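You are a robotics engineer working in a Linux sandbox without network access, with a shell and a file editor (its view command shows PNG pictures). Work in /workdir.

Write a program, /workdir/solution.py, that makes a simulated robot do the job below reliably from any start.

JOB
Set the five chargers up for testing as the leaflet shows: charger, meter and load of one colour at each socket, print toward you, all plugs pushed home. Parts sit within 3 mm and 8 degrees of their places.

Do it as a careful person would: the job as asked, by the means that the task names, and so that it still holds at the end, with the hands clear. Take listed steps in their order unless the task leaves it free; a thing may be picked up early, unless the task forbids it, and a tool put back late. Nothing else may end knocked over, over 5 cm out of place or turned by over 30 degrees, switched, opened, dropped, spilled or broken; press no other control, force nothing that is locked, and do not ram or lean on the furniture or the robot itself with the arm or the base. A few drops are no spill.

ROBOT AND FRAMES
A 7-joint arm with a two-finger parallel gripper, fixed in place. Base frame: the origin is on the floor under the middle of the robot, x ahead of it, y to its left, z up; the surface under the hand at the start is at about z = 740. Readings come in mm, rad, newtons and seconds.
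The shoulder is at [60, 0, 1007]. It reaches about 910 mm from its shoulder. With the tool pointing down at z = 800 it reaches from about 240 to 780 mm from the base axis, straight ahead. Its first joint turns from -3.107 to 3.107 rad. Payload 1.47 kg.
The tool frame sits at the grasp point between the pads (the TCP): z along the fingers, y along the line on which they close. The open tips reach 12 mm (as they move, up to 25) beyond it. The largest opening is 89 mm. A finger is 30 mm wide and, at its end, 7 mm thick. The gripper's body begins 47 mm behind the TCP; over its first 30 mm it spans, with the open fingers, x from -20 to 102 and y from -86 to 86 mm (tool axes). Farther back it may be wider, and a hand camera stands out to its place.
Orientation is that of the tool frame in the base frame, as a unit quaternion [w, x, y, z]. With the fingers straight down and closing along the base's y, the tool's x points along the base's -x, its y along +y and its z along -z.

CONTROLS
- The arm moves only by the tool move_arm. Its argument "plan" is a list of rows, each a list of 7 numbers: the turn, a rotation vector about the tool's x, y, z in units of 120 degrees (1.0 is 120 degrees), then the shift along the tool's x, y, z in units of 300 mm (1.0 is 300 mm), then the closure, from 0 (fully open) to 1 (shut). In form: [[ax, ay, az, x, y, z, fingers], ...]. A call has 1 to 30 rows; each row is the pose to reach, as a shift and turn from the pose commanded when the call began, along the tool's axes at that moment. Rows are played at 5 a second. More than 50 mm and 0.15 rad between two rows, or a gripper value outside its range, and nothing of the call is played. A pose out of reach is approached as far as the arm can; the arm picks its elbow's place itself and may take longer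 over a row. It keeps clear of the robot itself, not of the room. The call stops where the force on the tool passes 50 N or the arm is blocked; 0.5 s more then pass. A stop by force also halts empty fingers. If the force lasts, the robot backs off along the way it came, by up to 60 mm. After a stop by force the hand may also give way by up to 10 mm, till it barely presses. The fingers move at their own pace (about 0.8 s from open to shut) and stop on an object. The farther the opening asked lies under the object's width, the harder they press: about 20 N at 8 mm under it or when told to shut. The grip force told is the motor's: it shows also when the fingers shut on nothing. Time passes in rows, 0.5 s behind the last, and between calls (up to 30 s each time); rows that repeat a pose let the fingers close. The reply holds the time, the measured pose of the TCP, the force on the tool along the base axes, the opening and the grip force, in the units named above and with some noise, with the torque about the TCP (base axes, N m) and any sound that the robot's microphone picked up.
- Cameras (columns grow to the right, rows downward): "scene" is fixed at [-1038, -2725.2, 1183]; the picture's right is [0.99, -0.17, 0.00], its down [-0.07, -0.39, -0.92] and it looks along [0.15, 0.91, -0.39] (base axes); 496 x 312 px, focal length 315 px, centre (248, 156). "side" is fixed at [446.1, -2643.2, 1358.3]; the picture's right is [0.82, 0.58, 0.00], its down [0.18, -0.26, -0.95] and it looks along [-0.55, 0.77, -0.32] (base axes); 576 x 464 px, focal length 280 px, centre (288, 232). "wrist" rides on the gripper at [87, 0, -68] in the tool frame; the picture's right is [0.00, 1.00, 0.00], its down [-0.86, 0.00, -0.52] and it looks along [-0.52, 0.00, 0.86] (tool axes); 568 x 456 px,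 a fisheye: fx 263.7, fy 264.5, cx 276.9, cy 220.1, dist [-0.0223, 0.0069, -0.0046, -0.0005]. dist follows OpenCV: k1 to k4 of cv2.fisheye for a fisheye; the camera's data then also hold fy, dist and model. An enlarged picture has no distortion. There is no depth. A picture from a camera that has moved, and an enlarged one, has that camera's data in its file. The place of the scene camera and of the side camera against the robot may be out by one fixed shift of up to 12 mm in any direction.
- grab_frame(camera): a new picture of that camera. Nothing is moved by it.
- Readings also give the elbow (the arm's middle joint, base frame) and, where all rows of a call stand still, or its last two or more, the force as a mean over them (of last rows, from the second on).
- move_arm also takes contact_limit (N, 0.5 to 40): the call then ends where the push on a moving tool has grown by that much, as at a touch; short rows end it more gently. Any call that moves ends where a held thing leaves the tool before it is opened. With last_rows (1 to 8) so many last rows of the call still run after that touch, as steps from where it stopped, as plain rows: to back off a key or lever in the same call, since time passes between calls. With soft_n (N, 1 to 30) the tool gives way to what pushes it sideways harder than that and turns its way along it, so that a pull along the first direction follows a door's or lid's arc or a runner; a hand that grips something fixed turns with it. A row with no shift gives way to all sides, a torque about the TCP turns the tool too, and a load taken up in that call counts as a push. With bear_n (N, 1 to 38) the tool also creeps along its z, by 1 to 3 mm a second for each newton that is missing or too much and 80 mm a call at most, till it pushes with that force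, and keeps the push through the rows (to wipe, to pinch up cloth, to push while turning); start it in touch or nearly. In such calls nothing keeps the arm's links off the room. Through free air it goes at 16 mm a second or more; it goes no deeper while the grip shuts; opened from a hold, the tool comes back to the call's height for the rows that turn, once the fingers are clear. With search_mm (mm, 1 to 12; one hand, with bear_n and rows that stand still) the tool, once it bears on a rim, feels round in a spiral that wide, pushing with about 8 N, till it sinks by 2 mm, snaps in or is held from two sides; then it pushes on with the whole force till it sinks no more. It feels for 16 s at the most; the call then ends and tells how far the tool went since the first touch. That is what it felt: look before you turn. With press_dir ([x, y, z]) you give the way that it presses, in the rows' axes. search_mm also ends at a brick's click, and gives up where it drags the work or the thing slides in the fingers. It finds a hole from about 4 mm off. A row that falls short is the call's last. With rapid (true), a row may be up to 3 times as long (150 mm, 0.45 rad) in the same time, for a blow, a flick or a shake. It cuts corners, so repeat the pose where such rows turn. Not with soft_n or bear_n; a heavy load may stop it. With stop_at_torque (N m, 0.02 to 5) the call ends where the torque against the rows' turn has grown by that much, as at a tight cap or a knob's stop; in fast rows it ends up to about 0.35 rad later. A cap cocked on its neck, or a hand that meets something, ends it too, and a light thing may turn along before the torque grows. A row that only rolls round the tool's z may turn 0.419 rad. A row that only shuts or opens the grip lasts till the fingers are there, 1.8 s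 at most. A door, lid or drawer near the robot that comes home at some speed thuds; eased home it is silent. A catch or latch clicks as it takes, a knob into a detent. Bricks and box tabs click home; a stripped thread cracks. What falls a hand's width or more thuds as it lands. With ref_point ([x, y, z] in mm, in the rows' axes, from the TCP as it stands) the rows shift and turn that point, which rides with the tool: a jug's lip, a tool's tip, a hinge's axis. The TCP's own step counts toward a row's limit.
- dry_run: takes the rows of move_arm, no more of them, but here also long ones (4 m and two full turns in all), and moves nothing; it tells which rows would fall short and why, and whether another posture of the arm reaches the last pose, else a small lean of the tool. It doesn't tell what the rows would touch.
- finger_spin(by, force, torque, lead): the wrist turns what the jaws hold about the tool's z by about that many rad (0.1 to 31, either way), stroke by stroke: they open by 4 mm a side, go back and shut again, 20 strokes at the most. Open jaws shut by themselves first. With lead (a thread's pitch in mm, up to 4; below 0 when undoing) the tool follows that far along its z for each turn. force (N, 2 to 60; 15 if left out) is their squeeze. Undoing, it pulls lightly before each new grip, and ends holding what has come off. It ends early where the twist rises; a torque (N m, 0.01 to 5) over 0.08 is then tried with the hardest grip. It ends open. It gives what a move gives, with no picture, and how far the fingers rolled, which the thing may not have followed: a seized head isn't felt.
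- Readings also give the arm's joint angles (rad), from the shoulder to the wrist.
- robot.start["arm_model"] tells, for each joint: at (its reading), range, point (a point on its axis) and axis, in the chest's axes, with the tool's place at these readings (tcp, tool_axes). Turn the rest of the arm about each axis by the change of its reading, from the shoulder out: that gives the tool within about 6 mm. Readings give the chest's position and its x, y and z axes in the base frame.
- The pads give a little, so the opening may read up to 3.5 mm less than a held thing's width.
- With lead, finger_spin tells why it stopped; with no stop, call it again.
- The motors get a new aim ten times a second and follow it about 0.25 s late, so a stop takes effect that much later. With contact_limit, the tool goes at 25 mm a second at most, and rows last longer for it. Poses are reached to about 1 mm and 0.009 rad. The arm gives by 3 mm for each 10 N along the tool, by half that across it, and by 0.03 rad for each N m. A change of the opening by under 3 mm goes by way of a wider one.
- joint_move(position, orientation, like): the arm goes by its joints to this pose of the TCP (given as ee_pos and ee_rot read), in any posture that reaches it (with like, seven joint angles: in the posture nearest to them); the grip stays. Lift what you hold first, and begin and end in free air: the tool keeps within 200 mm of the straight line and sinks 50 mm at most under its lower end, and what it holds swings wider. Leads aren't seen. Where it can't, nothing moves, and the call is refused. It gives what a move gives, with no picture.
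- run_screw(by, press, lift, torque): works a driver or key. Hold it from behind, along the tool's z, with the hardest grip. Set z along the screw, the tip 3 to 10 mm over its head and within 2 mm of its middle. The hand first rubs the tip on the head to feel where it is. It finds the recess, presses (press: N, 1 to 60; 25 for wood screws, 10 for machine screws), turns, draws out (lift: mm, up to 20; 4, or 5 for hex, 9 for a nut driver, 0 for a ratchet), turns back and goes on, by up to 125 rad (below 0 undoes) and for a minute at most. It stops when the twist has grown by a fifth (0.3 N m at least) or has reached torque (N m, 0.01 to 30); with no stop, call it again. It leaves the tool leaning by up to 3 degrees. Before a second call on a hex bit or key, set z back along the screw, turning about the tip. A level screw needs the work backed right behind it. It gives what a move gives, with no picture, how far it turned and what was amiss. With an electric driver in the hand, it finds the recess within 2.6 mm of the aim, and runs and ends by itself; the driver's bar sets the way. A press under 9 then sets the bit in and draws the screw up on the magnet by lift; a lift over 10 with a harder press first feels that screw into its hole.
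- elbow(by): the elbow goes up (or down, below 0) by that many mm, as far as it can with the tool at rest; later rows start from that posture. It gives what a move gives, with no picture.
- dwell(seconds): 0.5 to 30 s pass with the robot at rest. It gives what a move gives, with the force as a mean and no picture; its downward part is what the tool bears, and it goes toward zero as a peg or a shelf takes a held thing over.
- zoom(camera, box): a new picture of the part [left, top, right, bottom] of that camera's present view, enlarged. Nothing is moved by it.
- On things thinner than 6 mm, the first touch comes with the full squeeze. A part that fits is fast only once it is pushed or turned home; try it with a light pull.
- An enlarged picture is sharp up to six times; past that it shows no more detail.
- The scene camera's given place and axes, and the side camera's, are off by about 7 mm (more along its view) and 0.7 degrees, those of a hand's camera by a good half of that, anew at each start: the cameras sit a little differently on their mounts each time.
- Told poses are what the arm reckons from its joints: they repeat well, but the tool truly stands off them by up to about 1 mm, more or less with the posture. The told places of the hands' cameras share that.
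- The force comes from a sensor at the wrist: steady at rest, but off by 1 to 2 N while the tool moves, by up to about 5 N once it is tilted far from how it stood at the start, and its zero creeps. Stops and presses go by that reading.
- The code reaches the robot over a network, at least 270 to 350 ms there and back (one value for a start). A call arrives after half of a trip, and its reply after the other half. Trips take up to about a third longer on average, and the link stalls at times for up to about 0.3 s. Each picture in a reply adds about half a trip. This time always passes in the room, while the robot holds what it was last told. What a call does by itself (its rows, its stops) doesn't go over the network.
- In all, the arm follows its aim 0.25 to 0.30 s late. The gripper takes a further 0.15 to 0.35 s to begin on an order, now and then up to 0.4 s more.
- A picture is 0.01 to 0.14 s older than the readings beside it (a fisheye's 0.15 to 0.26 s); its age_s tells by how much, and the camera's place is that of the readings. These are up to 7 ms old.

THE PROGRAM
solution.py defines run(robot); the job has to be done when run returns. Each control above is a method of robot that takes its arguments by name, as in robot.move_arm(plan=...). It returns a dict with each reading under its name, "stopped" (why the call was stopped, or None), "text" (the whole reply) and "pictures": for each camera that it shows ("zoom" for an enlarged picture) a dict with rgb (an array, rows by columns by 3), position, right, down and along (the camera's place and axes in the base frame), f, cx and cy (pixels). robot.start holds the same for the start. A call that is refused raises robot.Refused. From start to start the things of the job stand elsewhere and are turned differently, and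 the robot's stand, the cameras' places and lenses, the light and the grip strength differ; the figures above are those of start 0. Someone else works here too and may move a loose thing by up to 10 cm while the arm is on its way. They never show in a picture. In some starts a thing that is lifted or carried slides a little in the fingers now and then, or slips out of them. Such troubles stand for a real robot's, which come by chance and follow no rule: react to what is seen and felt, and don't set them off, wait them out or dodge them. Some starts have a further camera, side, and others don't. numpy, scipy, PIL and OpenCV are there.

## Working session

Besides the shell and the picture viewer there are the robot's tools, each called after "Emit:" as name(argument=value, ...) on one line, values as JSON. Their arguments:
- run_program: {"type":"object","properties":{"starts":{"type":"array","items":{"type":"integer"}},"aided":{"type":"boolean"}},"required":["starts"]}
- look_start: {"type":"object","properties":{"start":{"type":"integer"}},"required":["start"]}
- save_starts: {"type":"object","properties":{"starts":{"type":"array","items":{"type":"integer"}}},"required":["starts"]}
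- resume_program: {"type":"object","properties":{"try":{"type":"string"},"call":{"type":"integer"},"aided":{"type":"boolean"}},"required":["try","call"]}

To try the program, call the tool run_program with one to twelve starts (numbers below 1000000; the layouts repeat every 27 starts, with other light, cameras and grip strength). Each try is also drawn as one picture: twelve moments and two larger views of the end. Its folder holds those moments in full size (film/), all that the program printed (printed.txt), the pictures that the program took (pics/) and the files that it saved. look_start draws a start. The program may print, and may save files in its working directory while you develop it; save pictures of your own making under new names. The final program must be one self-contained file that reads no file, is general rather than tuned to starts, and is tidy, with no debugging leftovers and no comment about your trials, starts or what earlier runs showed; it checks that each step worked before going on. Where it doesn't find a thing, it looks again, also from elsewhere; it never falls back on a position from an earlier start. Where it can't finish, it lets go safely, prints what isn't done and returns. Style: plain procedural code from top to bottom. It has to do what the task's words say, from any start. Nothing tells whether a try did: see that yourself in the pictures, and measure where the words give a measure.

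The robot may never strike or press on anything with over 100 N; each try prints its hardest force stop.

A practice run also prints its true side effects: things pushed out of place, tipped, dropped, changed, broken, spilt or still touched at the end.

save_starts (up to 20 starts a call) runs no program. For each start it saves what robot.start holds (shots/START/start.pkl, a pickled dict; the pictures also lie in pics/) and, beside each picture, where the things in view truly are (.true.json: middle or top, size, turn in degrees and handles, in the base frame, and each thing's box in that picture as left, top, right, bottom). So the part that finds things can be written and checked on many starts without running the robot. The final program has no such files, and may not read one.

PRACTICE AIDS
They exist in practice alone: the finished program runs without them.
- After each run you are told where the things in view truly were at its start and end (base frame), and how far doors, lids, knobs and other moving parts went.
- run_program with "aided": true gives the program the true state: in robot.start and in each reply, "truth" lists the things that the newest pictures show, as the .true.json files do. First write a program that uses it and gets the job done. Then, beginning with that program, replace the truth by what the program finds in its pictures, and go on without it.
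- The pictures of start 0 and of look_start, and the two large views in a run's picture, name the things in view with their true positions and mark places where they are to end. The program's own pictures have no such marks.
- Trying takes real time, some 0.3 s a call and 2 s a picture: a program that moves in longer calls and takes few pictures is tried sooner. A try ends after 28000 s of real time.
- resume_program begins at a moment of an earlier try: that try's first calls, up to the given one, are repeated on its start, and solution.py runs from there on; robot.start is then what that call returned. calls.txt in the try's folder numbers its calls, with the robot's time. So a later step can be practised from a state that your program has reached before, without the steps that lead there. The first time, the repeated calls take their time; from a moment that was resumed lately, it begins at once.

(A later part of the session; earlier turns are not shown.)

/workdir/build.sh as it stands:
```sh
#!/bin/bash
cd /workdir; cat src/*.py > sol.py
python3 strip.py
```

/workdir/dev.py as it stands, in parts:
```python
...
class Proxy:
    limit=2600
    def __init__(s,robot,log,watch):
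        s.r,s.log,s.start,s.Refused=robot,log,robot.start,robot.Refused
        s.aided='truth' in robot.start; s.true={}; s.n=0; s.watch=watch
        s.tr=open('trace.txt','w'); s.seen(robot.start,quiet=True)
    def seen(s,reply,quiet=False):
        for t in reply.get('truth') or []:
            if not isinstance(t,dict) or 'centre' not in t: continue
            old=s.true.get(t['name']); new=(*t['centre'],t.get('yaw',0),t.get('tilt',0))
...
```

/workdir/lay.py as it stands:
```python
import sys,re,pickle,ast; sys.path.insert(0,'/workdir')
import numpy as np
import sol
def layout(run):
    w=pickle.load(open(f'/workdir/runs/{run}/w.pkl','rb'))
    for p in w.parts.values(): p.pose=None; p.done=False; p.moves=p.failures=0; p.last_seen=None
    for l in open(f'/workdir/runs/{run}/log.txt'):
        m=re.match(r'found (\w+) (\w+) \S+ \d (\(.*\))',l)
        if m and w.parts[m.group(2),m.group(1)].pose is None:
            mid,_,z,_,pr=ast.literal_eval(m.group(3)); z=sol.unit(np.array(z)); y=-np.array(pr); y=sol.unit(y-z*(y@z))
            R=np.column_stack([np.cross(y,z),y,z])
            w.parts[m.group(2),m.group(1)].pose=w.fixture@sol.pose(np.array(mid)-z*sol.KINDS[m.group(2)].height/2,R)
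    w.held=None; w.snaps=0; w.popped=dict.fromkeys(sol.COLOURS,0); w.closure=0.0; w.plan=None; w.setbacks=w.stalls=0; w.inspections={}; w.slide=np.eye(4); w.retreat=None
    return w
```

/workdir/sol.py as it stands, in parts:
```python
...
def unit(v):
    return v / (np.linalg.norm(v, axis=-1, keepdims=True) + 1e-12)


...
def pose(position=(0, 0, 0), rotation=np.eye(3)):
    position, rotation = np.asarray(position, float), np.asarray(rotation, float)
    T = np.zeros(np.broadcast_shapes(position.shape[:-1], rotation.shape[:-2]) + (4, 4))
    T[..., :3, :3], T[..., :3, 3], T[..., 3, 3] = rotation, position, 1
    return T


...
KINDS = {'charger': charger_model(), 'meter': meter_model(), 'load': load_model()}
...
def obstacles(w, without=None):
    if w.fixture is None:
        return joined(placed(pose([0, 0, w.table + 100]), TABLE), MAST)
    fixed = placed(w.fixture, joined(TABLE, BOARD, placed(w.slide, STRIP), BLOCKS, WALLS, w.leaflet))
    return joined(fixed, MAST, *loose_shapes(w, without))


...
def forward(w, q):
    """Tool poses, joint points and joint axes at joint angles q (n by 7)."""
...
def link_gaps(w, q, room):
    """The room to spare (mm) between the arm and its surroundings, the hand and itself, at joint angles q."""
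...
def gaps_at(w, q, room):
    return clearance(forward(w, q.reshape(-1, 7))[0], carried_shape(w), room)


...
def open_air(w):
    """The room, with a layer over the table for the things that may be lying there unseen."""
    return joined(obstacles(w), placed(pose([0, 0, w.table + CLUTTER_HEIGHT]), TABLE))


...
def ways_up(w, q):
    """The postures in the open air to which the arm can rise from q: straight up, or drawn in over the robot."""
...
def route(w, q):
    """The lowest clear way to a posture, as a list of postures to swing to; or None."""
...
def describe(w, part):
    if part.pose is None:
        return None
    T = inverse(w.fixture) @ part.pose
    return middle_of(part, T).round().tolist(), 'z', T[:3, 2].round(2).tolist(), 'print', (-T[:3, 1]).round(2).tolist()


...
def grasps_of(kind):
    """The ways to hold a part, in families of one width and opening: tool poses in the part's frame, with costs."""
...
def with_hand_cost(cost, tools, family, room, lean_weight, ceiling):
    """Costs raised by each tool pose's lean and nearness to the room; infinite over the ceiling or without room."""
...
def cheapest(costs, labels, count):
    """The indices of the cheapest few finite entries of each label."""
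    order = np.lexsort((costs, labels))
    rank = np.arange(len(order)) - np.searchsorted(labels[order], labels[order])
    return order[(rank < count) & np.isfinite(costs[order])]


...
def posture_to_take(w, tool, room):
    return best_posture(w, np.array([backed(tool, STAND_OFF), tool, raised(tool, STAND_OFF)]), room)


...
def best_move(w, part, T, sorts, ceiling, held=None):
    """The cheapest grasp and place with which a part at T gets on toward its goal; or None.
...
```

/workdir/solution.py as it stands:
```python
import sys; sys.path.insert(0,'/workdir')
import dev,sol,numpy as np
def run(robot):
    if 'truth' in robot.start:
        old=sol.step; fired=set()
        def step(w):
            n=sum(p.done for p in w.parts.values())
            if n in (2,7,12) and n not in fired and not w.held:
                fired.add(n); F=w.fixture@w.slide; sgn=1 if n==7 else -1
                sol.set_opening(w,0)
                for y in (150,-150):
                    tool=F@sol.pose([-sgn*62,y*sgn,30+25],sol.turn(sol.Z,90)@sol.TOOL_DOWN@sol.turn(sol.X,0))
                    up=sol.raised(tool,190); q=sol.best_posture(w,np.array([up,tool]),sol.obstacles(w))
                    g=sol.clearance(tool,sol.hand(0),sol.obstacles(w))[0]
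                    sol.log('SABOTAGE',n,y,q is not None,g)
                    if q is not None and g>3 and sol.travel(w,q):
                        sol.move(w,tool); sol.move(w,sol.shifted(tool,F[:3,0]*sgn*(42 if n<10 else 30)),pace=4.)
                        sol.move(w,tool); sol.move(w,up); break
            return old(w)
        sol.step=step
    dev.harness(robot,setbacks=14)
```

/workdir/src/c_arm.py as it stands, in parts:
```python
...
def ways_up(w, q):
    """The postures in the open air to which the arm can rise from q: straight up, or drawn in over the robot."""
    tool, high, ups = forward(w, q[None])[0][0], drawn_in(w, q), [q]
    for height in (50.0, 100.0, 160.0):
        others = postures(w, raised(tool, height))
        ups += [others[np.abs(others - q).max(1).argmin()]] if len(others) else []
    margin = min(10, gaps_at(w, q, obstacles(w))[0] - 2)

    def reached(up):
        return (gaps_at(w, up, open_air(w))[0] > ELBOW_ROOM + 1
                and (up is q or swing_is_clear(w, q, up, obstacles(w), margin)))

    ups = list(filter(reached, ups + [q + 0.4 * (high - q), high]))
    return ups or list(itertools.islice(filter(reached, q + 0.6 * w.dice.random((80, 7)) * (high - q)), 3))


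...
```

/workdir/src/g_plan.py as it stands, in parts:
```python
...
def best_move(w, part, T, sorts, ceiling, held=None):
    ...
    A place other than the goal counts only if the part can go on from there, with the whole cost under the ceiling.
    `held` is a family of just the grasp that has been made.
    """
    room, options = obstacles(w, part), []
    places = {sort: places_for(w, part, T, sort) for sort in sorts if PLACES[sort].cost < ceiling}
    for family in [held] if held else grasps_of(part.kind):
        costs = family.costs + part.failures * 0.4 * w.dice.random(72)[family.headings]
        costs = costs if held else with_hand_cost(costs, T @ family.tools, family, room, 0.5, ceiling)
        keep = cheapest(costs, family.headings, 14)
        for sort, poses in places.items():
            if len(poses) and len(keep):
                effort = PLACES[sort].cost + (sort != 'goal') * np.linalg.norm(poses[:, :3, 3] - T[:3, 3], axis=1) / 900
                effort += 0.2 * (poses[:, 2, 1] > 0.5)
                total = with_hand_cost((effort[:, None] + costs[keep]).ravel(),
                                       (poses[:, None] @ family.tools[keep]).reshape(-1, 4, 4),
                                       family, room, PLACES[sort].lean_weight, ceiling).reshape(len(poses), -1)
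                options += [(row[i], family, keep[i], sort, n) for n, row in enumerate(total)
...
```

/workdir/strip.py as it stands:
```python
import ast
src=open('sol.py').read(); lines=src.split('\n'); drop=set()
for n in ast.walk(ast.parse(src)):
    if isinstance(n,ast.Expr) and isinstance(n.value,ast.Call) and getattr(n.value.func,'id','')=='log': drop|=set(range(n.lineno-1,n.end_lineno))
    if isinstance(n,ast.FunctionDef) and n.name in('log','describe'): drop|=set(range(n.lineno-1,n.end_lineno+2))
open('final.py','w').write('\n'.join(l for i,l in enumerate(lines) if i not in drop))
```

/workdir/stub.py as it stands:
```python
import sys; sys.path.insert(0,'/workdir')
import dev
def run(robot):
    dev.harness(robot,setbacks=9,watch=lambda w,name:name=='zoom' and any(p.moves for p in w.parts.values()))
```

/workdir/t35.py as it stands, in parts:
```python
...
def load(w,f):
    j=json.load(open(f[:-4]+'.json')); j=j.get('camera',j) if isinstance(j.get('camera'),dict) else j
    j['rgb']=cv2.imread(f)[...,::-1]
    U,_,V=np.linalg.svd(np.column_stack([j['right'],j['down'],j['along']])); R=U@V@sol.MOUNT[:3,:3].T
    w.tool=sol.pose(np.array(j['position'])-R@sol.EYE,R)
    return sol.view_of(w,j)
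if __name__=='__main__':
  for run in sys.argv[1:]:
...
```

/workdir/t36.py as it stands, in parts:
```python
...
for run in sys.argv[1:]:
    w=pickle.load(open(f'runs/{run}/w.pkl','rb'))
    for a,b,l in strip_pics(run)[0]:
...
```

```bash
cd /workdir && cat > t37.py <<'E'
import sys,numpy as np,sol,time
from sol import *
from lay import layout
np.set_printoptions(precision=2,suppress=True,linewidth=200)
w=layout('038_start111'); w.joints=np.array([-0.951, 0.098, -0.054, 2.124, 0.234, 0.965, 1.255]); w.tool=forward(w,w.joints[None])[0][0]
part=w.parts['charger','blue']; print(describe(w,part), part.pose[:3,3])
plan=best_move(w,part,part.pose,('goal','holder'),3.6)
print(plan.sort,plan.cost); w.opening=plan.family.opening
q=posture_to_take(w,part.pose@plan.grasp,obstacles(w,part)); print(q, forward(w,q[None])[0][0])
print('gap',gaps_at(w,q,obstacles(w)),gaps_at(w,q,open_air(w)),link_gaps(w,q[None],obstacles(w)))
downs=ways_up(w,q); ups=ways_up(w,w.joints)
for d in downs: print('down',d,forward(w,d[None])[0][0][:3,3],gaps_at(w,d,open_air(w)))
for d in ups: print('up',d,forward(w,d[None])[0][0][:3,3])
for i in range(5):
    t=time.time(); r=route(w,q); print(r if r is None else len(r),time.time()-t)
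E
timeout 300 python3 t37.py
```

```text
([-144.0, 475.0, 12.0], 'z', [-0.82, 0.58, -0.01], 'print', [0.01, -0.0, -1.0]) [377.05 347.11 752.1 ]
holder 2.879735315456976
[ 1.26  0.3  -0.09  2.15 -0.64  0.92 -0.9 ] [[ -0.7    0.58   0.42 323.97]
 [  0.5    0.82  -0.29 384.13]
 [ -0.51   0.01  -0.86 822.55]
 [  0.     0.     0.     1.  ]]
gap [30.] [-6.86] [66.97]
down [ 1.3   0.2  -0.12  2.12 -0.59  1.03 -0.98] [323.97 384.09 872.56] [30.]
down [ 1.45  0.13 -0.26  2.07 -0.54  1.14 -1.06] [323.98 384.08 922.56] [30.]
down [ 1.69  0.06 -0.5   1.98 -0.51  1.28 -1.13] [323.99 384.08 982.56] [30.]
down [ 1.23  0.06 -0.06  2.03 -0.38  1.17 -0.9 ] [306.13 394.08 952.97] [30.]
down [ 1.18 -0.3   0.    1.85  0.    1.55 -0.9 ] [ 209.95  360.65 1143.68] [30.]
up [-0.95  0.1  -0.05  2.12  0.23  0.96  1.25] [ 341.51 -374.97  900.96]
up [-0.94  0.04 -0.07  2.05  0.21  1.1   1.29] [ 341.47 -374.95  950.96]
up [ 0.53  0.03 -1.56  1.94  0.23  1.24  1.29] [ 341.41 -374.99 1000.97]
up [ 0.07 -0.03 -1.08  1.79  0.16  1.4   1.36] [ 341.42 -374.97 1060.96]
up [-0.97 -0.06 -0.03  2.01  0.14  1.2   1.25] [ 328.23 -368.71 1001.17]
up [-1.   -0.3   0.    1.85  0.    1.55  1.25] [ 269.98 -329.09 1143.68]
3 0.17472267150878906
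3 0.15302038192749023
3 0.15035653114318848
3 0.15300822257995605
3 0.15018033981323242
```

```bash
cd /workdir && cat > t37.py <<'E'
import sys,numpy as np,sol,time
from sol import *
from lay import layout
np.set_printoptions(precision=2,suppress=True,linewidth=200)
w=layout('038_start111'); w.joints=np.array([-0.951, 0.098, -0.054, 2.124, 0.234, 0.965, 1.255]); w.tool=forward(w,w.joints[None])[0][0]
part=w.parts['charger','blue']
for f in (0,1,1,1):
    part.failures=f
    plan=best_move(w,part,part.pose,('goal',),3.6 )
    if plan is None: plan=best_move(w,part,part.pose,('goal',),5.5 )
    print(plan.sort,plan.cost,[round(np.degrees(np.arccos(np.clip(-(T @ plan.grasp)[2, 2], -1, 1)))) for T in (plan.part.pose, plan.place)]); w.opening=plan.family.opening
    q=posture_to_take(w,part.pose@plan.grasp,obstacles(w,part)); print(q, forward(w,q[None])[0][0][:3,3])
    print('gap',gaps_at(w,q,obstacles(w)),gaps_at(w,q,open_air(w)),link_gaps(w,q[None],obstacles(w)))
    downs=ways_up(w,q)
    for d in downs: print('down',d,forward(w,d[None])[0][0][:3,3],gaps_at(w,d,open_air(w)))
    t=time.time(); r=route(w,q); print(r if r is None else len(r),time.time()-t)
E
timeout 300 python3 t37.py; grep -n "blue charger ->" -A8 runs/038_start111/trace.txt | cut -c1-250 | tail -12
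```

```text
goal 3.180248093537048 [51, 40]
[ 1.31  0.49  0.03  2.   -0.87  1.24  2.52] [313.82 391.4  812.02]
gap [7.52] [-16.57] [75.79]
down [ 1.32  0.02  0.02  2.   -0.69  1.41  2.52] [ 300.54  382.62 1012.13] [30.]
3 0.34946441650390625
goal 3.334685136409127 [51, 40]
[ 1.31  0.49  0.03  2.   -0.87  1.24  2.52] [313.82 391.4  812.02]
gap [7.52] [-16.57] [75.79]
down [ 1.32  0.08  0.01  1.98 -0.86  1.38  2.52] [ 335.17  397.19 1013.63] [30.]
None 0.2689659595489502
goal 3.2755855932815408 [51, 40]
[ 1.31  0.49  0.03  2.   -0.87  1.24  2.52] [313.82 391.4  812.02]
gap [7.52] [-16.57] [75.79]
3 0.33146166801452637
goal 3.532651155177934 [51, 40]
[ 1.31  0.49  0.03  2.   -0.87  1.24  2.52] [313.82 391.4  812.02]
gap [7.52] [-16.57] [75.79]
down [ 1.32  0.07  0.02  2.   -0.86  1.41  2.52] [ 331.05  387.   1013.48] [30.]
3 0.3644587993621826
576-397 None grab_frame {'camera': 'wrist'} None None  None None  
577-398 None zoom {'camera': 'wrist', 'box': [211, 0, 446, 235]} None None  None None  
578-#   strip [-108.73 -343.18] 3.3 0.24
579:# 788 blue charger -> goal cost 3.0 36.0 50.0 [50, 40]
580-399 794.4 move_arm {'rows': 4, 'to': [0.0, 0.0, 0.0, 0.44]} [436.1, -76.1, 1005.4] [-0.03, -0.476, 0.832, -0.285]  [-0.4, -0.2, 0.5] 50.3  
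581-400 798.1 joint_move {'like': [1.35, 0.04, 0.0, 2.0, -0.84, 1.38, 2.52]} [324.2, 395.0, 1021.5] [-0.015, 0.826, -0.391, 0.406] [1.173, 0.045, 0.178, 1.991, -0.843, 1.395, 2.522] [-0.5, -0.1, 0.4] 50.3  
582-401 800.4 joint_move {'like': [1.34, 0.5, 0.0, 2.0, -0.86, 1.23, 2.52]} [310.4, 393.4, 807.6] [0.125, 0.863, -0.275, 0.405] [1.333, 0.497, 0.014, 1.998, -0.866, 1.23, 2.519] [-0.4, -0.7, 0.7] 50.3  
583-402 801.8 dwell {'seconds': 0.5} [310.5, 393.4, 807.6] [0.125, 0.863, -0.275, 0.405]  [0.1, -0.7, 0.6] 50.3  
584-403 None zoom {'camera': 'wrist', 'box': [205, 153, 351, 299]} None None  None None  
585-#   second look 0.95 108 0.5 0.5 ink 1.0
586-404 804.4 move_arm {'contact_limit': 5.0, 'rows': 4, 'to': [-0.2, -0.6, 15.2, 0.44]} [320.3, 386.8, 797.9] [0.128, 0.862, -0.272, 0.407]  [-0.3, -0.4, 0.2] 50.3  
587-405 807.5 move_arm {'contact_limit': 5.0, 'rows': 5, 'to': [-0.3, -0.3, 44.9, 0.44]} [349.1, 367.0, 769.2] [0.131, 0.862, -0.27, 0.408]  [-0.1, -0.3, 0.4] 50.3  
```

```bash
cd /workdir && sed -i 's/w.dice.random((80, 7))/w.dice.random((300, 7))/' src/c_arm.py && ./build.sh && grep -n "found\|stalled\|PRINT" runs/038_start111/log.txt | tail -14; grep -n "found\|stalled\|PRINT" runs/038_start131/log.txt | tail -14
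```

```text
75:PRINT Setback: there is no clear way to the blue charger.
78:PRINT Setback: there is no clear way to the blue charger.
144:PRINT Setback: the blue meter did not go home.
146:found blue meter 0.88 3 ([-110.0, 68.0, 24.0], 'z', [0.93, 0.34, -0.15], 'print', [-0.34, 0.94, 0.0])
208:PRINT Setback: the yellow load did not go home.
210:found yellow load 0.75 3 ([8.0, -350.0, 26.0], 'z', [0.01, 0.0, -1.0], 'print', [-0.99, 0.1, -0.01])
229:stalled ['yellow load']
230:found yellow load 0.8 3 ([7.0, -350.0, 26.0], 'z', [0.0, 0.0, -1.0], 'print', [-1.0, 0.1, 0.0])
231:stalled ['yellow load']
232:found yellow load 0.81 3 ([8.0, -350.0, 26.0], 'z', [0.0, 0.0, -1.0], 'print', [-1.0, 0.1, -0.0])
233:stalled ['yellow load']
234:found yellow load 0.79 3 ([8.0, -350.0, 26.0], 'z', [0.01, 0.01, -1.0], 'print', [-0.99, 0.1, -0.0])
235:stalled ['yellow load']
236:PRINT Not done: yellow load.
47:found yellow charger 0.87 3 ([-80.0, 100.0, 20.0], 'z', [1.0, 0.0, 0.01], 'print', [-0.01, 0.0, 1.0])
123:PRINT Setback: the blue meter did not go home.
125:found blue meter 0.93 3 ([-94.0, 61.0, 20.0], 'z', [0.97, 0.23, -0.0], 'print', [0.23, -0.97, -0.0])
191:PRINT Setback: the blue load did not go home.
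194:found blue load 0.67 5 ([60.0, 6.0, 15.0], 'z', [0.19, 0.98, -0.01], 'print', [0.0, 0.01, 1.0])
195:PRINT Setback: a move was stopped: stopped in row 3: the force on the tool changed by as much as was asked; the commanded pose now lies on the row's line, as far along as the tool got.
214:PRINT Setback: the plug of the yellow load did not go in.
226:PRINT Setback: the plug of the yellow load did not go in.
238:PRINT Setback: the plug of the yellow load did not go in.
258:stalled ['blue load']
259:found blue load 0.89 3 ([60.0, 6.0, 14.0], 'z', [0.19, 0.98, -0.01], 'print', [0.0, 0.01, 1.0])
260:stalled ['blue load']
261:found blue load 0.88 3 ([61.0, 6.0, 15.0], 'z', [0.19, 0.98, -0.02], 'print', [0.0, 0.02, 1.0])
262:stalled ['blue load']
```

```bash
cd /workdir && cat > t38.py <<'E'
import sys,numpy as np,sol,time,pickle
from sol import *
np.set_printoptions(precision=2,suppress=True,linewidth=200)
def put(w,part,mid,z,pr):
    z=unit(np.array(z,float)); y=-np.array(pr,float); y=unit(y-z*(y@z)); R=np.column_stack([np.cross(y,z),y,z])
    part.pose=w.fixture@pose(np.array(mid)-z*KINDS[part.kind].height/2,R)
if __name__=='__main__':
  for run,key,args in (('038_start111',('load','yellow'),([8,-350,26.5],[0,0,-1],[-1,.1,0])),('038_start131',('load','blue'),([60,6,15],[.19,.98,0],[0,0,1]))):
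    w=pickle.load(open(f'runs/{run}/w.pkl','rb')); w.held=None
    part=w.parts[key]; put(w,part,*args); print(part.pose[:3,3], np.linalg.norm(part.pose[:3,3]-w.shoulder))
    room=obstacles(w,part)
    for fam in grasps_of('load'):
        c=with_hand_cost(fam.costs.copy(),part.pose@fam.tools,fam,room,.5,16)
        ok=np.isfinite(c); lean=np.degrees(np.arccos(np.clip(-(part.pose@fam.tools[ok])[:,2,2],-1,1)))
        keep=cheapest(c,fam.headings,1)
        print(fam.width,fam.opening,ok.sum(),[(int(np.degrees(np.arccos(np.clip(-(part.pose@fam.tools[i])[2,2],-1,1)))),round(c[i],1).item(),posture_to_take(w,part.pose@fam.tools[i],room) is not None) for i in keep])
    for sorts in (('goal','holder'),('flat',)):
        t=time.time(); p=best_move(w,part,part.pose,sorts,16); print(sorts,p and (p.sort,p.cost),time.time()-t)
E
timeout 500 python3 t38.py
```

```text
[ 510.03 -464.65  785.37] 683.8722988951372
30.0 44.0 974 [(0, 0.2, True), (10, 0.2, True), (20, 0.2, False), (30, 0.3, False), (40, 0.4, False), (50, 0.6, False), (60, 0.8, False), (50, 1.5, True), (40, 0.5, True), (30, 0.3, True), (20, 0.2, True), (10, 0.2, True), (0, 0.2, True), (10, 0.2, True), (20, 0.2, False), (30, 0.3, False), (40, 0.4, False), (50, 0.7, False), (60, 0.8, True), (50, 0.6, True), (40, 0.5, True), (30, 0.3, True), (20, 0.2, True), (10, 0.2, True)]
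30.0 37.0 1140 [(0, 1.0, True), (10, 1.0, True), (20, 1.0, False), (30, 1.1, False), (40, 1.2, False), (50, 1.3, False), (60, 1.5, False), (50, 2.3, True), (40, 1.3, True), (30, 1.1, True), (20, 1.0, True), (10, 1.0, True), (0, 1.0, True), (10, 1.0, True), (20, 1.0, False), (30, 1.1, False), (40, 1.2, False), (50, 1.5, False), (60, 1.5, True), (50, 1.3, True), (40, 1.2, True), (30, 1.1, True), (20, 1.0, True), (10, 1.0, True)]
14.0 28.0 1754 [(0, 0.7, True), (10, 0.7, True), (20, 0.7, False), (30, 0.8, False), (40, 0.9, False), (50, 1.0, False), (60, 1.2, False), (50, 2.6, True), (40, 0.9, True), (30, 0.8, True), (20, 0.7, True), (10, 0.7, True), (0, 0.7, True), (10, 0.7, True), (20, 0.7, False), (30, 0.8, False), (40, 0.9, False), (50, 1.4, False), (60, 1.8, True), (50, 1.0, True), (40, 0.9, True), (30, 0.8, True), (20, 0.7, True), (10, 0.7, True)]
14.0 21.0 1754 [(0, 1.5, True), (10, 1.5, True), (20, 1.5, False), (30, 1.6, False), (40, 1.7, False), (50, 1.8, False), (60, 2.0, False), (50, 3.4, True), (40, 1.7, True), (30, 1.6, True), (20, 1.5, True), (10, 1.5, True), (0, 1.5, True), (10, 1.5, True), (20, 1.5, False), (30, 1.6, False), (40, 1.7, False), (50, 2.2, False), (60, 2.6, True), (50, 1.8, True), (40, 1.7, True), (30, 1.6, True), (20, 1.5, True), (10, 1.5, True)]
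28.0 42.0 0 []
28.0 35.0 0 []
13.0 27.0 0 []
13.0 20.0 0 []
('goal', 'holder') None 2.439164638519287
('flat',) None 4.703104019165039
[485.85 446.15 755.31] 666.1433650135474
30.0 44.0 0 []
30.0 37.0 0 []
14.0 28.0 0 []
14.0 21.0 0 []
28.0 42.0 0 []
28.0 35.0 0 []
13.0 27.0 0 []
13.0 20.0 0 []
('goal', 'holder') None 0.5766885280609131
('flat',) None 0.6174061298370361
```

```bash
cd /workdir && sed -i 's/keep = cheapest(costs, family.headings, 14)/keep = cheapest(costs, family.headings, 14 if ceiling < CEILINGS[-1] else 70)/' src/g_plan.py && ./build.sh && timeout 500 python3 t38.py | grep "^("
```

```text
('goal', 'holder') None 2.5519840717315674
('flat',) ('flat', np.float64(4.471822529872517)) 10.784081220626831
('goal', 'holder') None 0.593498706817627
('flat',) None 0.6090803146362305
```

```bash
cd /workdir && sed -i 's/limit=2600/limit=3400/' dev.py && cp stub.py solution.py && /usr/bin/time -v timeout 500 python3 t38.py 2>&1 | grep -i "maximum res"; free -m; cat summ.sh
```

```text
               total        used        free      shared  buff/cache   available
Mem:            3984         333        3506          13         387        3650
Swap:              0           0           0
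#!/bin/bash
# summary of a batch
for d in /workdir/runs/$1_*; do echo "== $(basename $d) $(tail -1 $d/printed.txt | cut -c1-60) pops $(grep -c 'heard.*pop' $d/trace.txt) thuds $(grep -c 'heard.*thud' $d/trace.txt) moves $(grep -c '^[0-9]* .* -> ' $d/log.txt) searches $(grep -c searched $d/log.txt) refused $(grep -c '^refused' $d/log.txt)"; grep "PRINT\|ABORT\|Error\|stalled\|^nothing\|fastened" $d/log.txt | cut -c1-130; done
```

```bash
cd /workdir && timeout 500 python3 -c "
import resource,runpy
runpy.run_path('t38.py',run_name='__main__')
print('MB',resource.getrusage(resource.RUSAGE_SELF).ru_maxrss//1024)" | tail -1; grep -n "def clearance" -A32 src/a_geom.py
```

```text
MB 298
109:def clearance(poses, shape, room, enough=30.0):
110-    """The least gap (below 0: overlap) between the room and the shape at each pose, by separating axes."""
111-    poses = poses.reshape(-1, 4, 4)
112-    gaps = np.full(len(poses), float(enough))
113-    for offset, a in zip(*shape):
114-        mine = poses @ offset
115-        n, m = np.nonzero(point_gaps(mine[:, :3, 3], room) < np.linalg.norm(a) + enough)
116-        if not len(n):
117-            continue
118-        back = np.swapaxes(mine[n, :3, :3], 1, 2)
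119-        R, b = back @ room[0][m, :3, :3], room[1][m]
120-        t = (back @ (room[0][m, :3, 3] - mine[n, :3, 3])[..., None])[..., 0]
121-        Q = np.abs(R)
122-        gap = np.maximum((np.abs(t) - a - (Q @ b[..., None])[..., 0]).max(1),
123-                         (np.abs((t[:, None] @ R)[:, 0]) - b - a @ Q).max(1))
124-        for i, j in itertools.product(range(3), repeat=2):
125-            i1, i2, j1, j2 = (i + 1) % 3, (i + 2) % 3, (j + 1) % 3, (j + 2) % 3
126-            length = np.sqrt(np.maximum(1 - Q[:, i, j] ** 2, 1e-9))
127-            along = (np.abs(t[:, i2] * R[:, i1, j] - t[:, i1] * R[:, i2, j]) - a[i1] * Q[:, i2, j]
128-                     - a[i2] * Q[:, i1, j] - b[:, j1] * Q[:, i, j2] - b[:, j2] * Q[:, i, j1]) / length
129-            gap = np.maximum(gap, np.where(length > 0.03, along, -np.inf))
130-        np.minimum.at(gaps, n, gap)
131-    return gaps
132-
133-
134-def hidden(eye, points, shape, slack=0.6):
135-    """Which points have one of the boxes between them and the eye."""
136-    if not len(shape[0]):
137-        return np.zeros(len(points), bool)
138-    R, centre = shape[0][:, :3, :3], shape[0][:, :3, 3]
139-    start = np.einsum('bi,bij->bj', eye - centre, R)
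140-    way = np.einsum('ni,bij->nbj', points - eye, R) + 1e-9
141-    low, high = (-shape[1] - start) / way, (shape[1] - start) / way
```

Emit:
run_program(starts=[148,108,114,116,120,129,130,138])

```text
start 148: the program ran to its end; ended at 1916 s after 901 calls; force stops 0; side effects: none; picture: runs/039_start148/film.png
truly, at the start (base frame, mm): white wall charger middle [454.0, 296.0, 760.0], turned -118.0 degrees; blue wall charger middle [438.0, 350.0, 782.0], turned -90.0 degrees; red wall charger middle [412.0, 140.0, 760.0], turned -5.0 degrees; green wall charger middle [278.0, 160.0, 758.0], turned 124.0 degrees; yellow wall charger middle [307.0, 367.0, 760.0], turned 170.0 degrees; white usb meter middle [353.0, 50.0, 782.0], turned -90.0 degrees; blue usb meter middle [353.0, -80.0, 782.0], turned -90.0 degrees; red usb meter middle [353.0, -145.0, 782.0], turned -90.0 degrees; green usb meter middle [353.0, 115.0, 782.0], turned -90.0 degrees; yellow usb meter middle [353.0, -15.0, 782.0], turned -90.0 degrees; white test load middle [325.0, -266.0, 772.0], turned -96.0 degrees; blue test load middle [264.0, -322.0, 764.0], turned 105.0 degrees; red test load middle [456.0, -296.0, 772.0], turned 82.0 degrees; green test load middle [374.0, -474.0, 764.0], turned 141.0 degrees; yellow test load middle [438.0, -250.0, 776.0], turned -90.0 degrees; black test strip middle [503.0, -15.0, 769.0], turned -90.0 degrees
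truly, at the end (base frame, mm): white wall charger middle [503.0, 113.0, 804.0], turned -90.0 degrees; blue wall charger middle [503.0, 49.0, 804.0], turned -90.0 degrees; red wall charger middle [503.0, -15.0, 804.0], turned -90.0 degrees; green wall charger middle [503.0, -79.0, 804.0], turned -90.0 degrees; yellow wall charger middle [503.0, -143.0, 804.0], turned -90.0 degrees; white usb meter middle [503.0, 113.0, 856.0], turned -90.0 degrees; blue usb meter middle [503.0, 49.0, 857.0], turned -90.0 degrees; red usb meter middle [503.0, -15.0, 856.0], turned -90.0 degrees; green usb meter middle [503.0, -79.0, 856.0], turned -90.0 degrees; yellow usb meter middle [503.0, -143.0, 856.0], turned -90.0 degrees; white test load middle [503.0, 113.0, 901.0], turned -90.0 degrees; blue test load middle [503.0, 49.0, 901.0], turned -90.0 degrees; red test load middle [503.0, -15.0, 901.0], turned -89.0 degrees; green test load middle [503.0, -79.0, 901.0], turned -90.0 degrees; yellow test load middle [503.0, -143.0, 901.0], turned -90.0 degrees
Setback: the blue charger slipped out of the fingers.
All five stacks are set up.
real 2466 cpu 219 MB 351

start 108: the program ran to its end; ended at 1765 s after 859 calls; force stops 0; side effects: none; picture: runs/039_start108/film.png
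truly, at the start (base frame, mm): white wall charger middle [557.0, 194.0, 760.0], turned 144.0 degrees; blue wall charger middle [377.0, 399.0, 752.0], turned -22.0 degrees; red wall charger middle [392.0, 175.0, 765.0], turned -157.0 degrees; green wall charger middle [307.0, 117.0, 760.0], turned -113.0 degrees; yellow wall charger middle [278.0, 216.0, 757.0], turned 2.0 degrees; white usb meter middle [353.0, 0.0, 782.0], turned -90.0 degrees; blue usb meter middle [353.0, -130.0, 782.0], turned -90.0 degrees; red usb meter middle [353.0, -195.0, 782.0], turned -90.0 degrees; green usb meter middle [353.0, 65.0, 782.0], turned -90.0 degrees; yellow usb meter middle [353.0, -65.0, 782.0], turned -90.0 degrees; white test load middle [311.0, -344.0, 772.0], turned 0.0 degrees; blue test load middle [384.0, -402.0, 772.0], turned -155.0 degrees; red test load middle [568.0, -376.0, 772.0], turned 7.0 degrees; green test load middle [487.0, -403.0, 772.0], turned 100.0 degrees; yellow test load middle [429.0, -249.0, 772.0], turned 159.0 degrees; black test strip middle [503.0, -65.0, 769.0], turned -90.0 degrees
truly, at the end (base frame, mm): white wall charger middle [503.0, 63.0, 805.0], turned -90.0 degrees; blue wall charger middle [503.0, -1.0, 804.0], turned -90.0 degrees; red wall charger middle [503.0, -65.0, 804.0], turned -90.0 degrees; green wall charger middle [503.0, -129.0, 804.0], turned -90.0 degrees; yellow wall charger middle [503.0, -193.0, 804.0], turned -90.0 degrees; white usb meter middle [503.0, 63.0, 858.0], turned -90.0 degrees; blue usb meter middle [503.0, -1.0, 856.0], turned -89.0 degrees; red usb meter middle [503.0, -65.0, 856.0], turned -89.0 degrees; green usb meter middle [503.0, -129.0, 856.0], turned -91.0 degrees; white test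 load middle [503.0, 63.0, 902.0], turned -90.0 degrees; blue test load middle [503.0, -1.0, 901.0], turned -91.0 degrees; red test load middle [503.0, -65.0, 901.0], turned -89.0 degrees; green test load middle [503.0, -129.0, 901.0], turned -91.0 degrees; yellow test load middle [503.0, -193.0, 901.0], turned -90.0 degrees; black test strip middle [503.0, -65.0, 769.0], turned -90.0 degrees
Setback: the red charger is not where it was.
All five stacks are set up.
real 2450 cpu 219 MB 341

start 114: the program ran to its end; ended at 2167 s after 973 calls; force stops 0; side effects: none; picture: runs/039_start114/film.png
truly, at the start (base frame, mm): white wall charger middle [198.0, 703.0, 782.0], turned 158.0 degrees; blue wall charger middle [72.0, 752.0, 752.0], turned 163.0 degrees; red wall charger middle [246.0, 598.0, 760.0], turned 171.0 degrees; green wall charger middle [219.0, 496.0, 760.0], turned -17.0 degrees; yellow wall charger middle [71.0, 630.0, 760.0], turned -150.0 degrees; white usb meter middle [250.0, 391.0, 782.0], turned -45.0 degrees; blue usb meter middle [342.0, 299.0, 782.0], turned -45.0 degrees; red usb meter middle [387.0, 253.0, 782.0], turned -45.0 degrees; green usb meter middle [204.0, 437.0, 782.0], turned -45.0 degrees; yellow usb meter middle [296.0, 345.0, 782.0], turned -45.0 degrees; white test load middle [513.0, 211.0, 763.0], turned 116.0 degrees; blue test load middle [635.0, 66.0, 764.0], turned -38.0 degrees; red test load middle [692.0, 307.0, 772.0], turned 66.0 degrees; green test load middle [675.0, 110.0, 764.0], turned -59.0 degrees; yellow test load middle [566.0, 260.0, 772.0], turned -124.0 degrees; black test strip middle [402.0, 451.0, 769.0], turned -45.0 degrees
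truly, at the end (base frame, mm): white wall charger middle [311.0, 542.0, 804.0], turned -45.0 degrees; blue wall charger middle [356.0, 497.0, 804.0], turned -45.0 degrees; red wall charger middle [402.0, 452.0, 804.0], turned -45.0 degrees; green wall charger middle [447.0, 406.0, 804.0], turned -45.0 degrees; yellow wall charger middle [493.0, 361.0, 804.0], turned -45.0 degrees; white usb meter middle [311.0, 542.0, 856.0], turned -45.0 degrees; blue usb meter middle [356.0, 497.0, 856.0], turned -45.0 degrees; red usb meter middle [402.0, 452.0, 856.0], turned -45.0 degrees; green usb meter middle [447.0, 406.0, 856.0], turned -45.0 degrees; yellow usb meter middle [493.0, 361.0, 856.0], turned -45.0 degrees; white test load middle [311.0, 542.0, 901.0], turned -45.0 degrees; blue test load middle [356.0, 497.0, 901.0], turned -45.0 degrees; red test load middle [402.0, 452.0, 901.0], turned -46.0 degrees; green test load middle [447.0, 407.0, 901.0], turned -45.0 degrees; yellow test load middle [493.0, 361.0, 901.0], turned -45.0 degrees
Setback: a move was stopped: stopped in row 3: the force on the tool changed by as much as was asked; the commanded pose now lies on the row's line, a
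All five stacks are set up.
real 2891 cpu 411 MB 356

start 116: the program ran to its end; ended at 1914 s after 972 calls; force stops 0; side effects: none; picture: runs/039_start116/film.png
truly, at the start (base frame, mm): white wall charger middle [288.0, 622.0, 760.0], turned 132.0 degrees; blue wall charger middle [224.0, 534.0, 770.0], turned -89.0 degrees; red wall charger middle [233.0, 489.0, 760.0], turned -129.0 degrees; green wall charger middle [142.0, 344.0, 760.0], turned -36.0 degrees; yellow wall charger middle [110.0, 514.0, 760.0], turned 53.0 degrees; white usb meter middle [320.0, 250.0, 782.0], turned -45.0 degrees; blue usb meter middle [412.0, 158.0, 782.0], turned -45.0 degrees; red usb meter middle [458.0, 112.0, 782.0], turned -45.0 degrees; green usb meter middle [274.0, 296.0, 782.0], turned -45.0 degrees; yellow usb meter middle [366.0, 204.0, 782.0], turned -45.0 degrees; white test load middle [447.0, 21.0, 764.0], turned 91.0 degrees; blue test load middle [561.0, -112.0, 764.0], turned -68.0 degrees; red test load middle [677.0, 154.0, 772.0], turned 164.0 degrees; green test load middle [650.0, -40.0, 772.0], turned 168.0 degrees; yellow test load middle [556.0, 129.0, 772.0], turned -66.0 degrees; black test strip middle [472.0, 310.0, 769.0], turned -45.0 degrees
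truly, at the end (base frame, mm): white wall charger middle [382.0, 401.0, 804.0], turned -45.0 degrees; blue wall charger middle [427.0, 355.0, 804.0], turned -45.0 degrees; red wall charger middle [472.0, 310.0, 804.0], turned -45.0 degrees; green wall charger middle [518.0, 265.0, 804.0], turned -45.0 degrees; yellow wall charger middle [563.0, 219.0, 804.0], turned -45.0 degrees; white usb meter middle [382.0, 401.0, 856.0], turned -45.0 degrees; blue usb meter middle [427.0, 355.0, 856.0], turned -45.0 degrees; red usb meter middle [472.0, 310.0, 857.0], turned -45.0 degrees; green usb meter middle [518.0, 265.0, 856.0], turned -45.0 degrees; yellow usb meter middle [563.0, 219.0, 856.0], turned -45.0 degrees; white test load middle [382.0, 401.0, 901.0], turned -45.0 degrees; blue test load middle [427.0, 355.0, 901.0], turned -45.0 degrees; red test load middle [472.0, 310.0, 902.0], turned -45.0 degrees; green test load middle [517.0, 265.0, 901.0], turned -44.0 degrees; yellow test load middle [563.0, 219.0, 901.0], turned -46.0 degrees
Setback: the yellow charger slipped out of the fingers.
All five stacks are set up.
real 2567 cpu 180 MB 556

start 120: the program ran to its end; ended at 2450 s after 1197 calls; force stops 0; side effects: none; picture: runs/039_start120/film.png
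truly, at the start (base frame, mm): white wall charger middle [582.0, 197.0, 760.0], turned 112.0 degrees; blue wall charger middle [505.0, 240.0, 760.0], turned 111.0 degrees; red wall charger middle [448.0, 175.0, 765.0], turned -147.0 degrees; green wall charger middle [304.0, 54.0, 760.0], turned -111.0 degrees; yellow wall charger middle [405.0, 205.0, 760.0], turned 28.0 degrees; white usb meter middle [353.0, -50.0, 782.0], turned -90.0 degrees; blue usb meter middle [353.0, -180.0, 782.0], turned -90.0 degrees; red usb meter middle [353.0, -245.0, 782.0], turned -90.0 degrees; green usb meter middle [353.0, 15.0, 782.0], turned -90.0 degrees; yellow usb meter middle [353.0, -115.0, 782.0], turned -90.0 degrees; white test load middle [302.0, -364.0, 772.0], turned 121.0 degrees; blue test load middle [296.0, -488.0, 772.0], turned 159.0 degrees; red test load middle [554.0, -403.0, 772.0], turned -94.0 degrees; green test load middle [399.0, -468.0, 772.0], turned -137.0 degrees; yellow test load middle [500.0, -336.0, 772.0], turned 11.0 degrees; grey test board middle [448.0, -115.0, 754.0], turned -90.0 degrees
truly, at the end (base frame, mm): white wall charger middle [503.0, 13.0, 804.0], turned -90.0 degrees; blue wall charger middle [503.0, -51.0, 804.0], turned -90.0 degrees; red wall charger middle [503.0, -115.0, 805.0], turned -90.0 degrees; green wall charger middle [503.0, -179.0, 804.0], turned -90.0 degrees; yellow wall charger middle [503.0, -243.0, 804.0], turned -90.0 degrees; white usb meter middle [503.0, 13.0, 856.0], turned -90.0 degrees; blue usb meter middle [503.0, -51.0, 856.0], turned -90.0 degrees; red usb meter middle [503.0, -115.0, 858.0], turned -90.0 degrees; green usb meter middle [503.0, -179.0, 857.0], turned -90.0 degrees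; yellow usb meter middle [503.0, -243.0, 856.0], turned -90.0 degrees; white test load middle [503.0, 13.0, 901.0], turned -90.0 degrees; blue test load middle [503.0, -51.0, 901.0], turned -90.0 degrees; red test load middle [503.0, -114.0, 902.0], turned -89.0 degrees; green test load middle [503.0, -179.0, 901.0], turned -90.0 degrees; yellow test load middle [503.0, -243.0, 901.0], turned -90.0 degrees; black test strip middle [503.0, -115.0, 769.0], turned -90.0 degrees
Setback: the red charger did not go home.
Setback: the green charger could not be brought to a place.
Setback: the green charger did not go home.
Setback: the green charger did not go home.
All five stacks are set up.
real 3261 cpu 285 MB 557

start 129: the program ran to its end; ended at 2051 s after 962 calls; force stops 0; side effects: none; picture: runs/039_start129/film.png
truly, at the start (base frame, mm): white wall charger middle [342.0, 603.0, 782.0], turned -45.0 degrees; blue wall charger middle [196.0, 578.0, 769.0], turned 28.0 degrees; red wall charger middle [319.0, 558.0, 760.0], turned 93.0 degrees; green wall charger middle [230.0, 405.0, 760.0], turned 175.0 degrees; white usb meter middle [391.0, 320.0, 782.0], turned -45.0 degrees; blue usb meter middle [483.0, 228.0, 782.0], turned -45.0 degrees; red usb meter middle [529.0, 182.0, 782.0], turned -45.0 degrees; green usb meter middle [345.0, 366.0, 782.0], turned -45.0 degrees; yellow usb meter middle [437.0, 274.0, 782.0], turned -45.0 degrees; white test load middle [540.0, 95.0, 772.0], turned 93.0 degrees; blue test load middle [639.0, 31.0, 772.0], turned 73.0 degrees; red test load middle [766.0, 179.0, 776.0], turned -45.0 degrees; green test load middle [786.0, 64.0, 772.0], turned 93.0 degrees; yellow test load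 middle [615.0, 172.0, 763.0], turned 78.0 degrees; grey test board middle [504.0, 342.0, 754.0], turned -45.0 degrees; black test strip middle [543.0, 380.0, 769.0], turned -45.0 degrees
truly, at the end (base frame, mm): white wall charger middle [453.0, 471.0, 804.0], turned -45.0 degrees; blue wall charger middle [499.0, 425.0, 803.0], turned -45.0 degrees; red wall charger middle [544.0, 380.0, 804.0], turned -45.0 degrees; green wall charger middle [589.0, 335.0, 804.0], turned -45.0 degrees; yellow wall charger middle [634.0, 290.0, 804.0], turned -45.0 degrees; white usb meter middle [453.0, 471.0, 856.0], turned -45.0 degrees; blue usb meter middle [499.0, 425.0, 856.0], turned -45.0 degrees; red usb meter middle [544.0, 380.0, 857.0], turned -45.0 degrees; green usb meter middle [589.0, 335.0, 856.0], turned -45.0 degrees; yellow usb meter middle [634.0, 290.0, 856.0], turned -45.0 degrees; white test load middle [453.0, 471.0, 901.0], turned -46.0 degrees; blue test load middle [499.0, 425.0, 901.0], turned -45.0 degrees; red test load middle [543.0, 380.0, 901.0], turned -45.0 degrees; green test load middle [589.0, 335.0, 901.0], turned -45.0 degrees; yellow test load middle [634.0, 290.0, 901.0], turned -45.0 degrees
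Setback: the red charger is not where it was.
All five stacks are set up.
real 2816 cpu 262 MB 342

start 130: the program ran to its end; ended at 2121 s after 1034 calls; force stops 0; side effects: none; picture: runs/039_start130/film.png
truly, at the start (base frame, mm): white wall charger middle [330.0, 641.0, 760.0], turned -86.0 degrees; blue wall charger middle [176.0, 673.0, 752.0], turned -144.0 degrees; red wall charger middle [344.0, 504.0, 760.0], turned -118.0 degrees; green wall charger middle [258.0, 328.0, 766.0], turned -44.0 degrees; yellow wall charger middle [46.0, 503.0, 752.0], turned -1.0 degrees; white usb meter middle [358.0, 283.0, 783.0], turned -43.0 degrees; blue usb meter middle [448.0, 193.0, 782.0], turned -45.0 degrees; red usb meter middle [494.0, 147.0, 782.0], turned -45.0 degrees; green usb meter middle [327.0, 314.0, 782.0], turned -45.0 degrees; yellow usb meter middle [402.0, 239.0, 782.0], turned -45.0 degrees; white test load middle [585.0, 37.0, 772.0], turned -163.0 degrees; blue test load middle [629.0, -54.0, 772.0], turned -32.0 degrees; red test load middle [769.0, 124.0, 772.0], turned 128.0 degrees; green test load middle [823.0, 37.0, 755.0], turned 174.0 degrees; yellow test load middle [567.0, 141.0, 772.0], turned 1.0 degrees; grey test board middle [469.0, 306.0, 754.0], turned -45.0 degrees
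truly, at the end (base frame, mm): white wall charger middle [417.0, 436.0, 804.0], turned -45.0 degrees; blue wall charger middle [462.0, 391.0, 803.0], turned -45.0 degrees; red wall charger middle [508.0, 345.0, 804.0], turned -45.0 degrees; green wall charger middle [553.0, 300.0, 804.0], turned -45.0 degrees; yellow wall charger middle [599.0, 254.0, 803.0], turned -45.0 degrees; white usb meter middle [417.0, 436.0, 856.0], turned -45.0 degrees; blue usb meter middle [462.0, 391.0, 856.0], turned -44.0 degrees; red usb meter middle [508.0, 345.0, 856.0], turned -45.0 degrees; green usb meter middle [553.0, 300.0, 857.0], turned -45.0 degrees; yellow usb meter middle [599.0, 254.0, 856.0], turned -45.0 degrees; white test load middle [417.0, 436.0, 901.0], turned -44.0 degrees; blue test load middle [462.0, 391.0, 901.0], turned -45.0 degrees; red test load middle [508.0, 345.0, 901.0], turned -45.0 degrees; green test load middle [553.0, 300.0, 901.0], turned -45.0 degrees; yellow test load middle [599.0, 254.0, 901.0], turned -45.0 degrees; grey test board middle [469.0, 306.0, 754.0], turned -45.0 degrees
Setback: the blue charger is not where it was.
Setback: there is no clear way to the red meter.
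Setback: the green meter is not where it was.
Setback: the green meter is not where it was.
All five stacks are set up.
real 2914 cpu 278 MB 341

start 138: the program ran to its end; ended at 1877 s after 870 calls; force stops 0; side effects: none; picture: runs/039_start138/film.png
truly, at the start (base frame, mm): white wall charger middle [528.0, 255.0, 760.0], turned -37.0 degrees; blue wall charger middle [366.0, 356.0, 752.0], turned -125.0 degrees; red wall charger middle [479.0, 146.0, 760.0], turned -172.0 degrees; green wall charger middle [339.0, 168.0, 760.0], turned -83.0 degrees; yellow wall charger middle [307.0, 251.0, 760.0], turned 21.0 degrees; white usb meter middle [353.0, -50.0, 782.0], turned -90.0 degrees; blue usb meter middle [353.0, -180.0, 782.0], turned -90.0 degrees; red usb meter middle [353.0, -245.0, 782.0], turned -90.0 degrees; green usb meter middle [353.0, 15.0, 782.0], turned -90.0 degrees; yellow usb meter middle [353.0, -115.0, 782.0], turned -90.0 degrees; white test load middle [379.0, -341.0, 772.0], turned 107.0 degrees; blue test load middle [366.0, -537.0, 764.0], turned 93.0 degrees; red test load middle [564.0, -425.0, 755.0], turned 83.0 degrees; green test load middle [493.0, -556.0, 764.0], turned 78.0 degrees; yellow test load middle [420.0, -401.0, 772.0], turned -177.0 degrees; grey test board middle [448.0, -115.0, 754.0], turned -90.0 degrees
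truly, at the end (base frame, mm): white wall charger middle [503.0, 13.0, 804.0], turned -90.0 degrees; blue wall charger middle [503.0, -51.0, 804.0], turned -90.0 degrees; red wall charger middle [503.0, -115.0, 803.0], turned -90.0 degrees; green wall charger middle [503.0, -179.0, 804.0], turned -90.0 degrees; yellow wall charger middle [503.0, -243.0, 804.0], turned -90.0 degrees; white usb meter middle [503.0, 13.0, 857.0], turned -90.0 degrees; blue usb meter middle [503.0, -51.0, 856.0], turned -90.0 degrees; red usb meter middle [503.0, -115.0, 856.0], turned -90.0 degrees; green usb meter middle [503.0, -179.0, 857.0], turned -90.0 degrees; yellow usb meter middle [503.0, -243.0, 856.0], turned -90.0 degrees; white test load middle [503.0, 13.0, 901.0], turned -91.0 degrees; blue test load middle [503.0, -51.0, 901.0], turned -90.0 degrees; red test load middle [503.0, -115.0, 901.0], turned -90.0 degrees; green test load middle [503.0, -179.0, 901.0], turned -90.0 degrees; yellow test load middle [503.0, -243.0, 901.0], turned -90.0 degrees; black test strip middle [503.0, -115.0, 769.0], turned -90.0 degrees
Setback: there is no clear way to the red charger.
All five stacks are set up.
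real 2462 cpu 252 MB 343
```

```bash
cd /workdir; ./summ.sh 039; grep -h "  strip" runs/039_*/log.txt | tr '\n' ';'
```

```text
== 039_start108 real 2450 cpu 219 MB 341 pops 0 thuds 0 moves 20 searches 0 refused 1
PRINT Setback: the red charger is not where it was.
PRINT All five stacks are set up.
== 039_start114 real 2891 cpu 411 MB 356 pops 0 thuds 0 moves 22 searches 0 refused 5
nothing at [-44.  62.  38.] (np.float64(0.34085383247602835), 'white', 'meter')
nothing at [-19.  59.  63.] None
PRINT Setback: a move was stopped: stopped in row 3: the force on the tool changed by as much as was asked; the commanded pose now
PRINT All five stacks are set up.
== 039_start116 real 2567 cpu 180 MB 556 pops 0 thuds 0 moves 20 searches 0 refused 0
nothing at [-212.   60.   11.] None
nothing at [-18. 123.  67.] None
nothing at [-212. -128.   10.] None
nothing at [-212.  -68.   10.] None
PRINT Setback: the yellow charger slipped out of the fingers.
PRINT All five stacks are set up.
== 039_start120 real 3261 cpu 285 MB 557 pops 1 thuds 1 moves 22 searches 1 refused 15
nothing at [-212.   88.   10.] None
nothing at [-212.  130.   10.] None
nothing at [-212.   45.   11.] None
nothing at [-213.  -12.   11.] None
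PRINT Setback: the red charger did not go home.
PRINT Setback: the green charger could not be brought to a place.
PRINT Setback: the green charger did not go home.
PRINT Setback: the green charger did not go home.
nothing at [-95.  46.  51.] None
nothing at [-83.   6.  70.] (np.float64(0.5762197424117071), 'green', 'charger')
  fastened yellow 1 True
PRINT All five stacks are set up.
== 039_start129 real 2816 cpu 262 MB 342 pops 0 thuds 0 moves 23 searches 0 refused 3
PRINT Setback: the red charger is not where it was.
PRINT All five stacks are set up.
== 039_start130 real 2914 cpu 278 MB 341 pops 0 thuds 0 moves 27 searches 0 refused 2
PRINT Setback: the blue charger is not where it was.
PRINT Setback: there is no clear way to the red meter.
PRINT Setback: the green meter is not where it was.
PRINT Setback: the green meter is not where it was.
PRINT All five stacks are set up.
== 039_start138 real 2462 cpu 252 MB 343 pops 0 thuds 0 moves 21 searches 0 refused 1
PRINT Setback: there is no clear way to the red charger.
PRINT All five stacks are set up.
== 039_start148 real 2466 cpu 219 MB 351 pops 0 thuds 0 moves 17 searches 0 refused 5
nothing at [-38. 305.  23.] (np.float64(0.5890907852574979), 'white', 'charger')
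nothing at [-150.   65.   46.] (np.float64(0.5772825838755673), 'white', 'meter')
PRINT Setback: the blue charger slipped out of the fingers.
PRINT All five stacks are set up.
  strip [-0.1 -0.4] 0.13 0.57;  strip [-0.  -0.4] 0.13 0.56;  strip [-0.35 -0.15] 0.13 0.55;  strip [-0.35 -0.4 ] 0.13 0.52;  strip [0.25 0.1 ] 0.13 0.52;  strip [-0.1  -0.15] -0.1 0.56;  strip [-0.   -0.15] 0.13 0.54;  strip [-0.   -0.15] -0.1 0.56;  strip [ 0.6 -0.4] -0.1 0.49;  strip [ 0.5 -0.4] -0.03 0.46;  strip [0.35 0.1 ] 0.13 0.46;  strip [ 0.25 -0.5 ] 0.13 0.46;  strip [-0.1  0.1] -0.17 0.49;  strip [-0.25 -0.15] -0.1 0.49;  strip [-0.35 -0.4 ] -0.27 0.43;  strip [-0.35 -0.15] -0.1 0.41;  strip [-0.1 -0.4] 0.07 0.45;  strip [-0.   -0.15] -0.03 0.45;  strip [-0.   -0.15] 0.07 0.45;  strip [-0.   0.1] 0.07 0.57;  strip [-0.    0.45] 0.13 0.57;  strip [0.25 0.45] 0.13 0.56;  strip [-0.25  0.2 ] 0.13 0.58;  strip [0.15 0.2 ] -0.1 0.62;  strip [-0.1  0.2] -0.1 0.57;  strip [-0.1  0.1] -0.1 0.56;  strip [-0.1   0.45] -0.1 0.56;  strip [-0.35  0.45] -0.1 0.55;  strip [-0.35  0.2 ] -0.1 0.57;  strip [-0.35  0.1 ] -0.1 0.58;  strip [0.25 0.2 ] 0.07 0.55;  strip [-0.   -0.15] 0.13 0.55;  strip [ 0.25 -0.05] 0.13 0.52;  strip [-0.   -0.05] 0.13 0.53;  strip [ 0.75 -0.05] -0.03 0.64;  strip [0.85 0.45] 0.07 0.6;  strip [0.85 0.1 ] 0.13 0.58;  strip [0.85 0.2 ] -0.03 0.58;
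```

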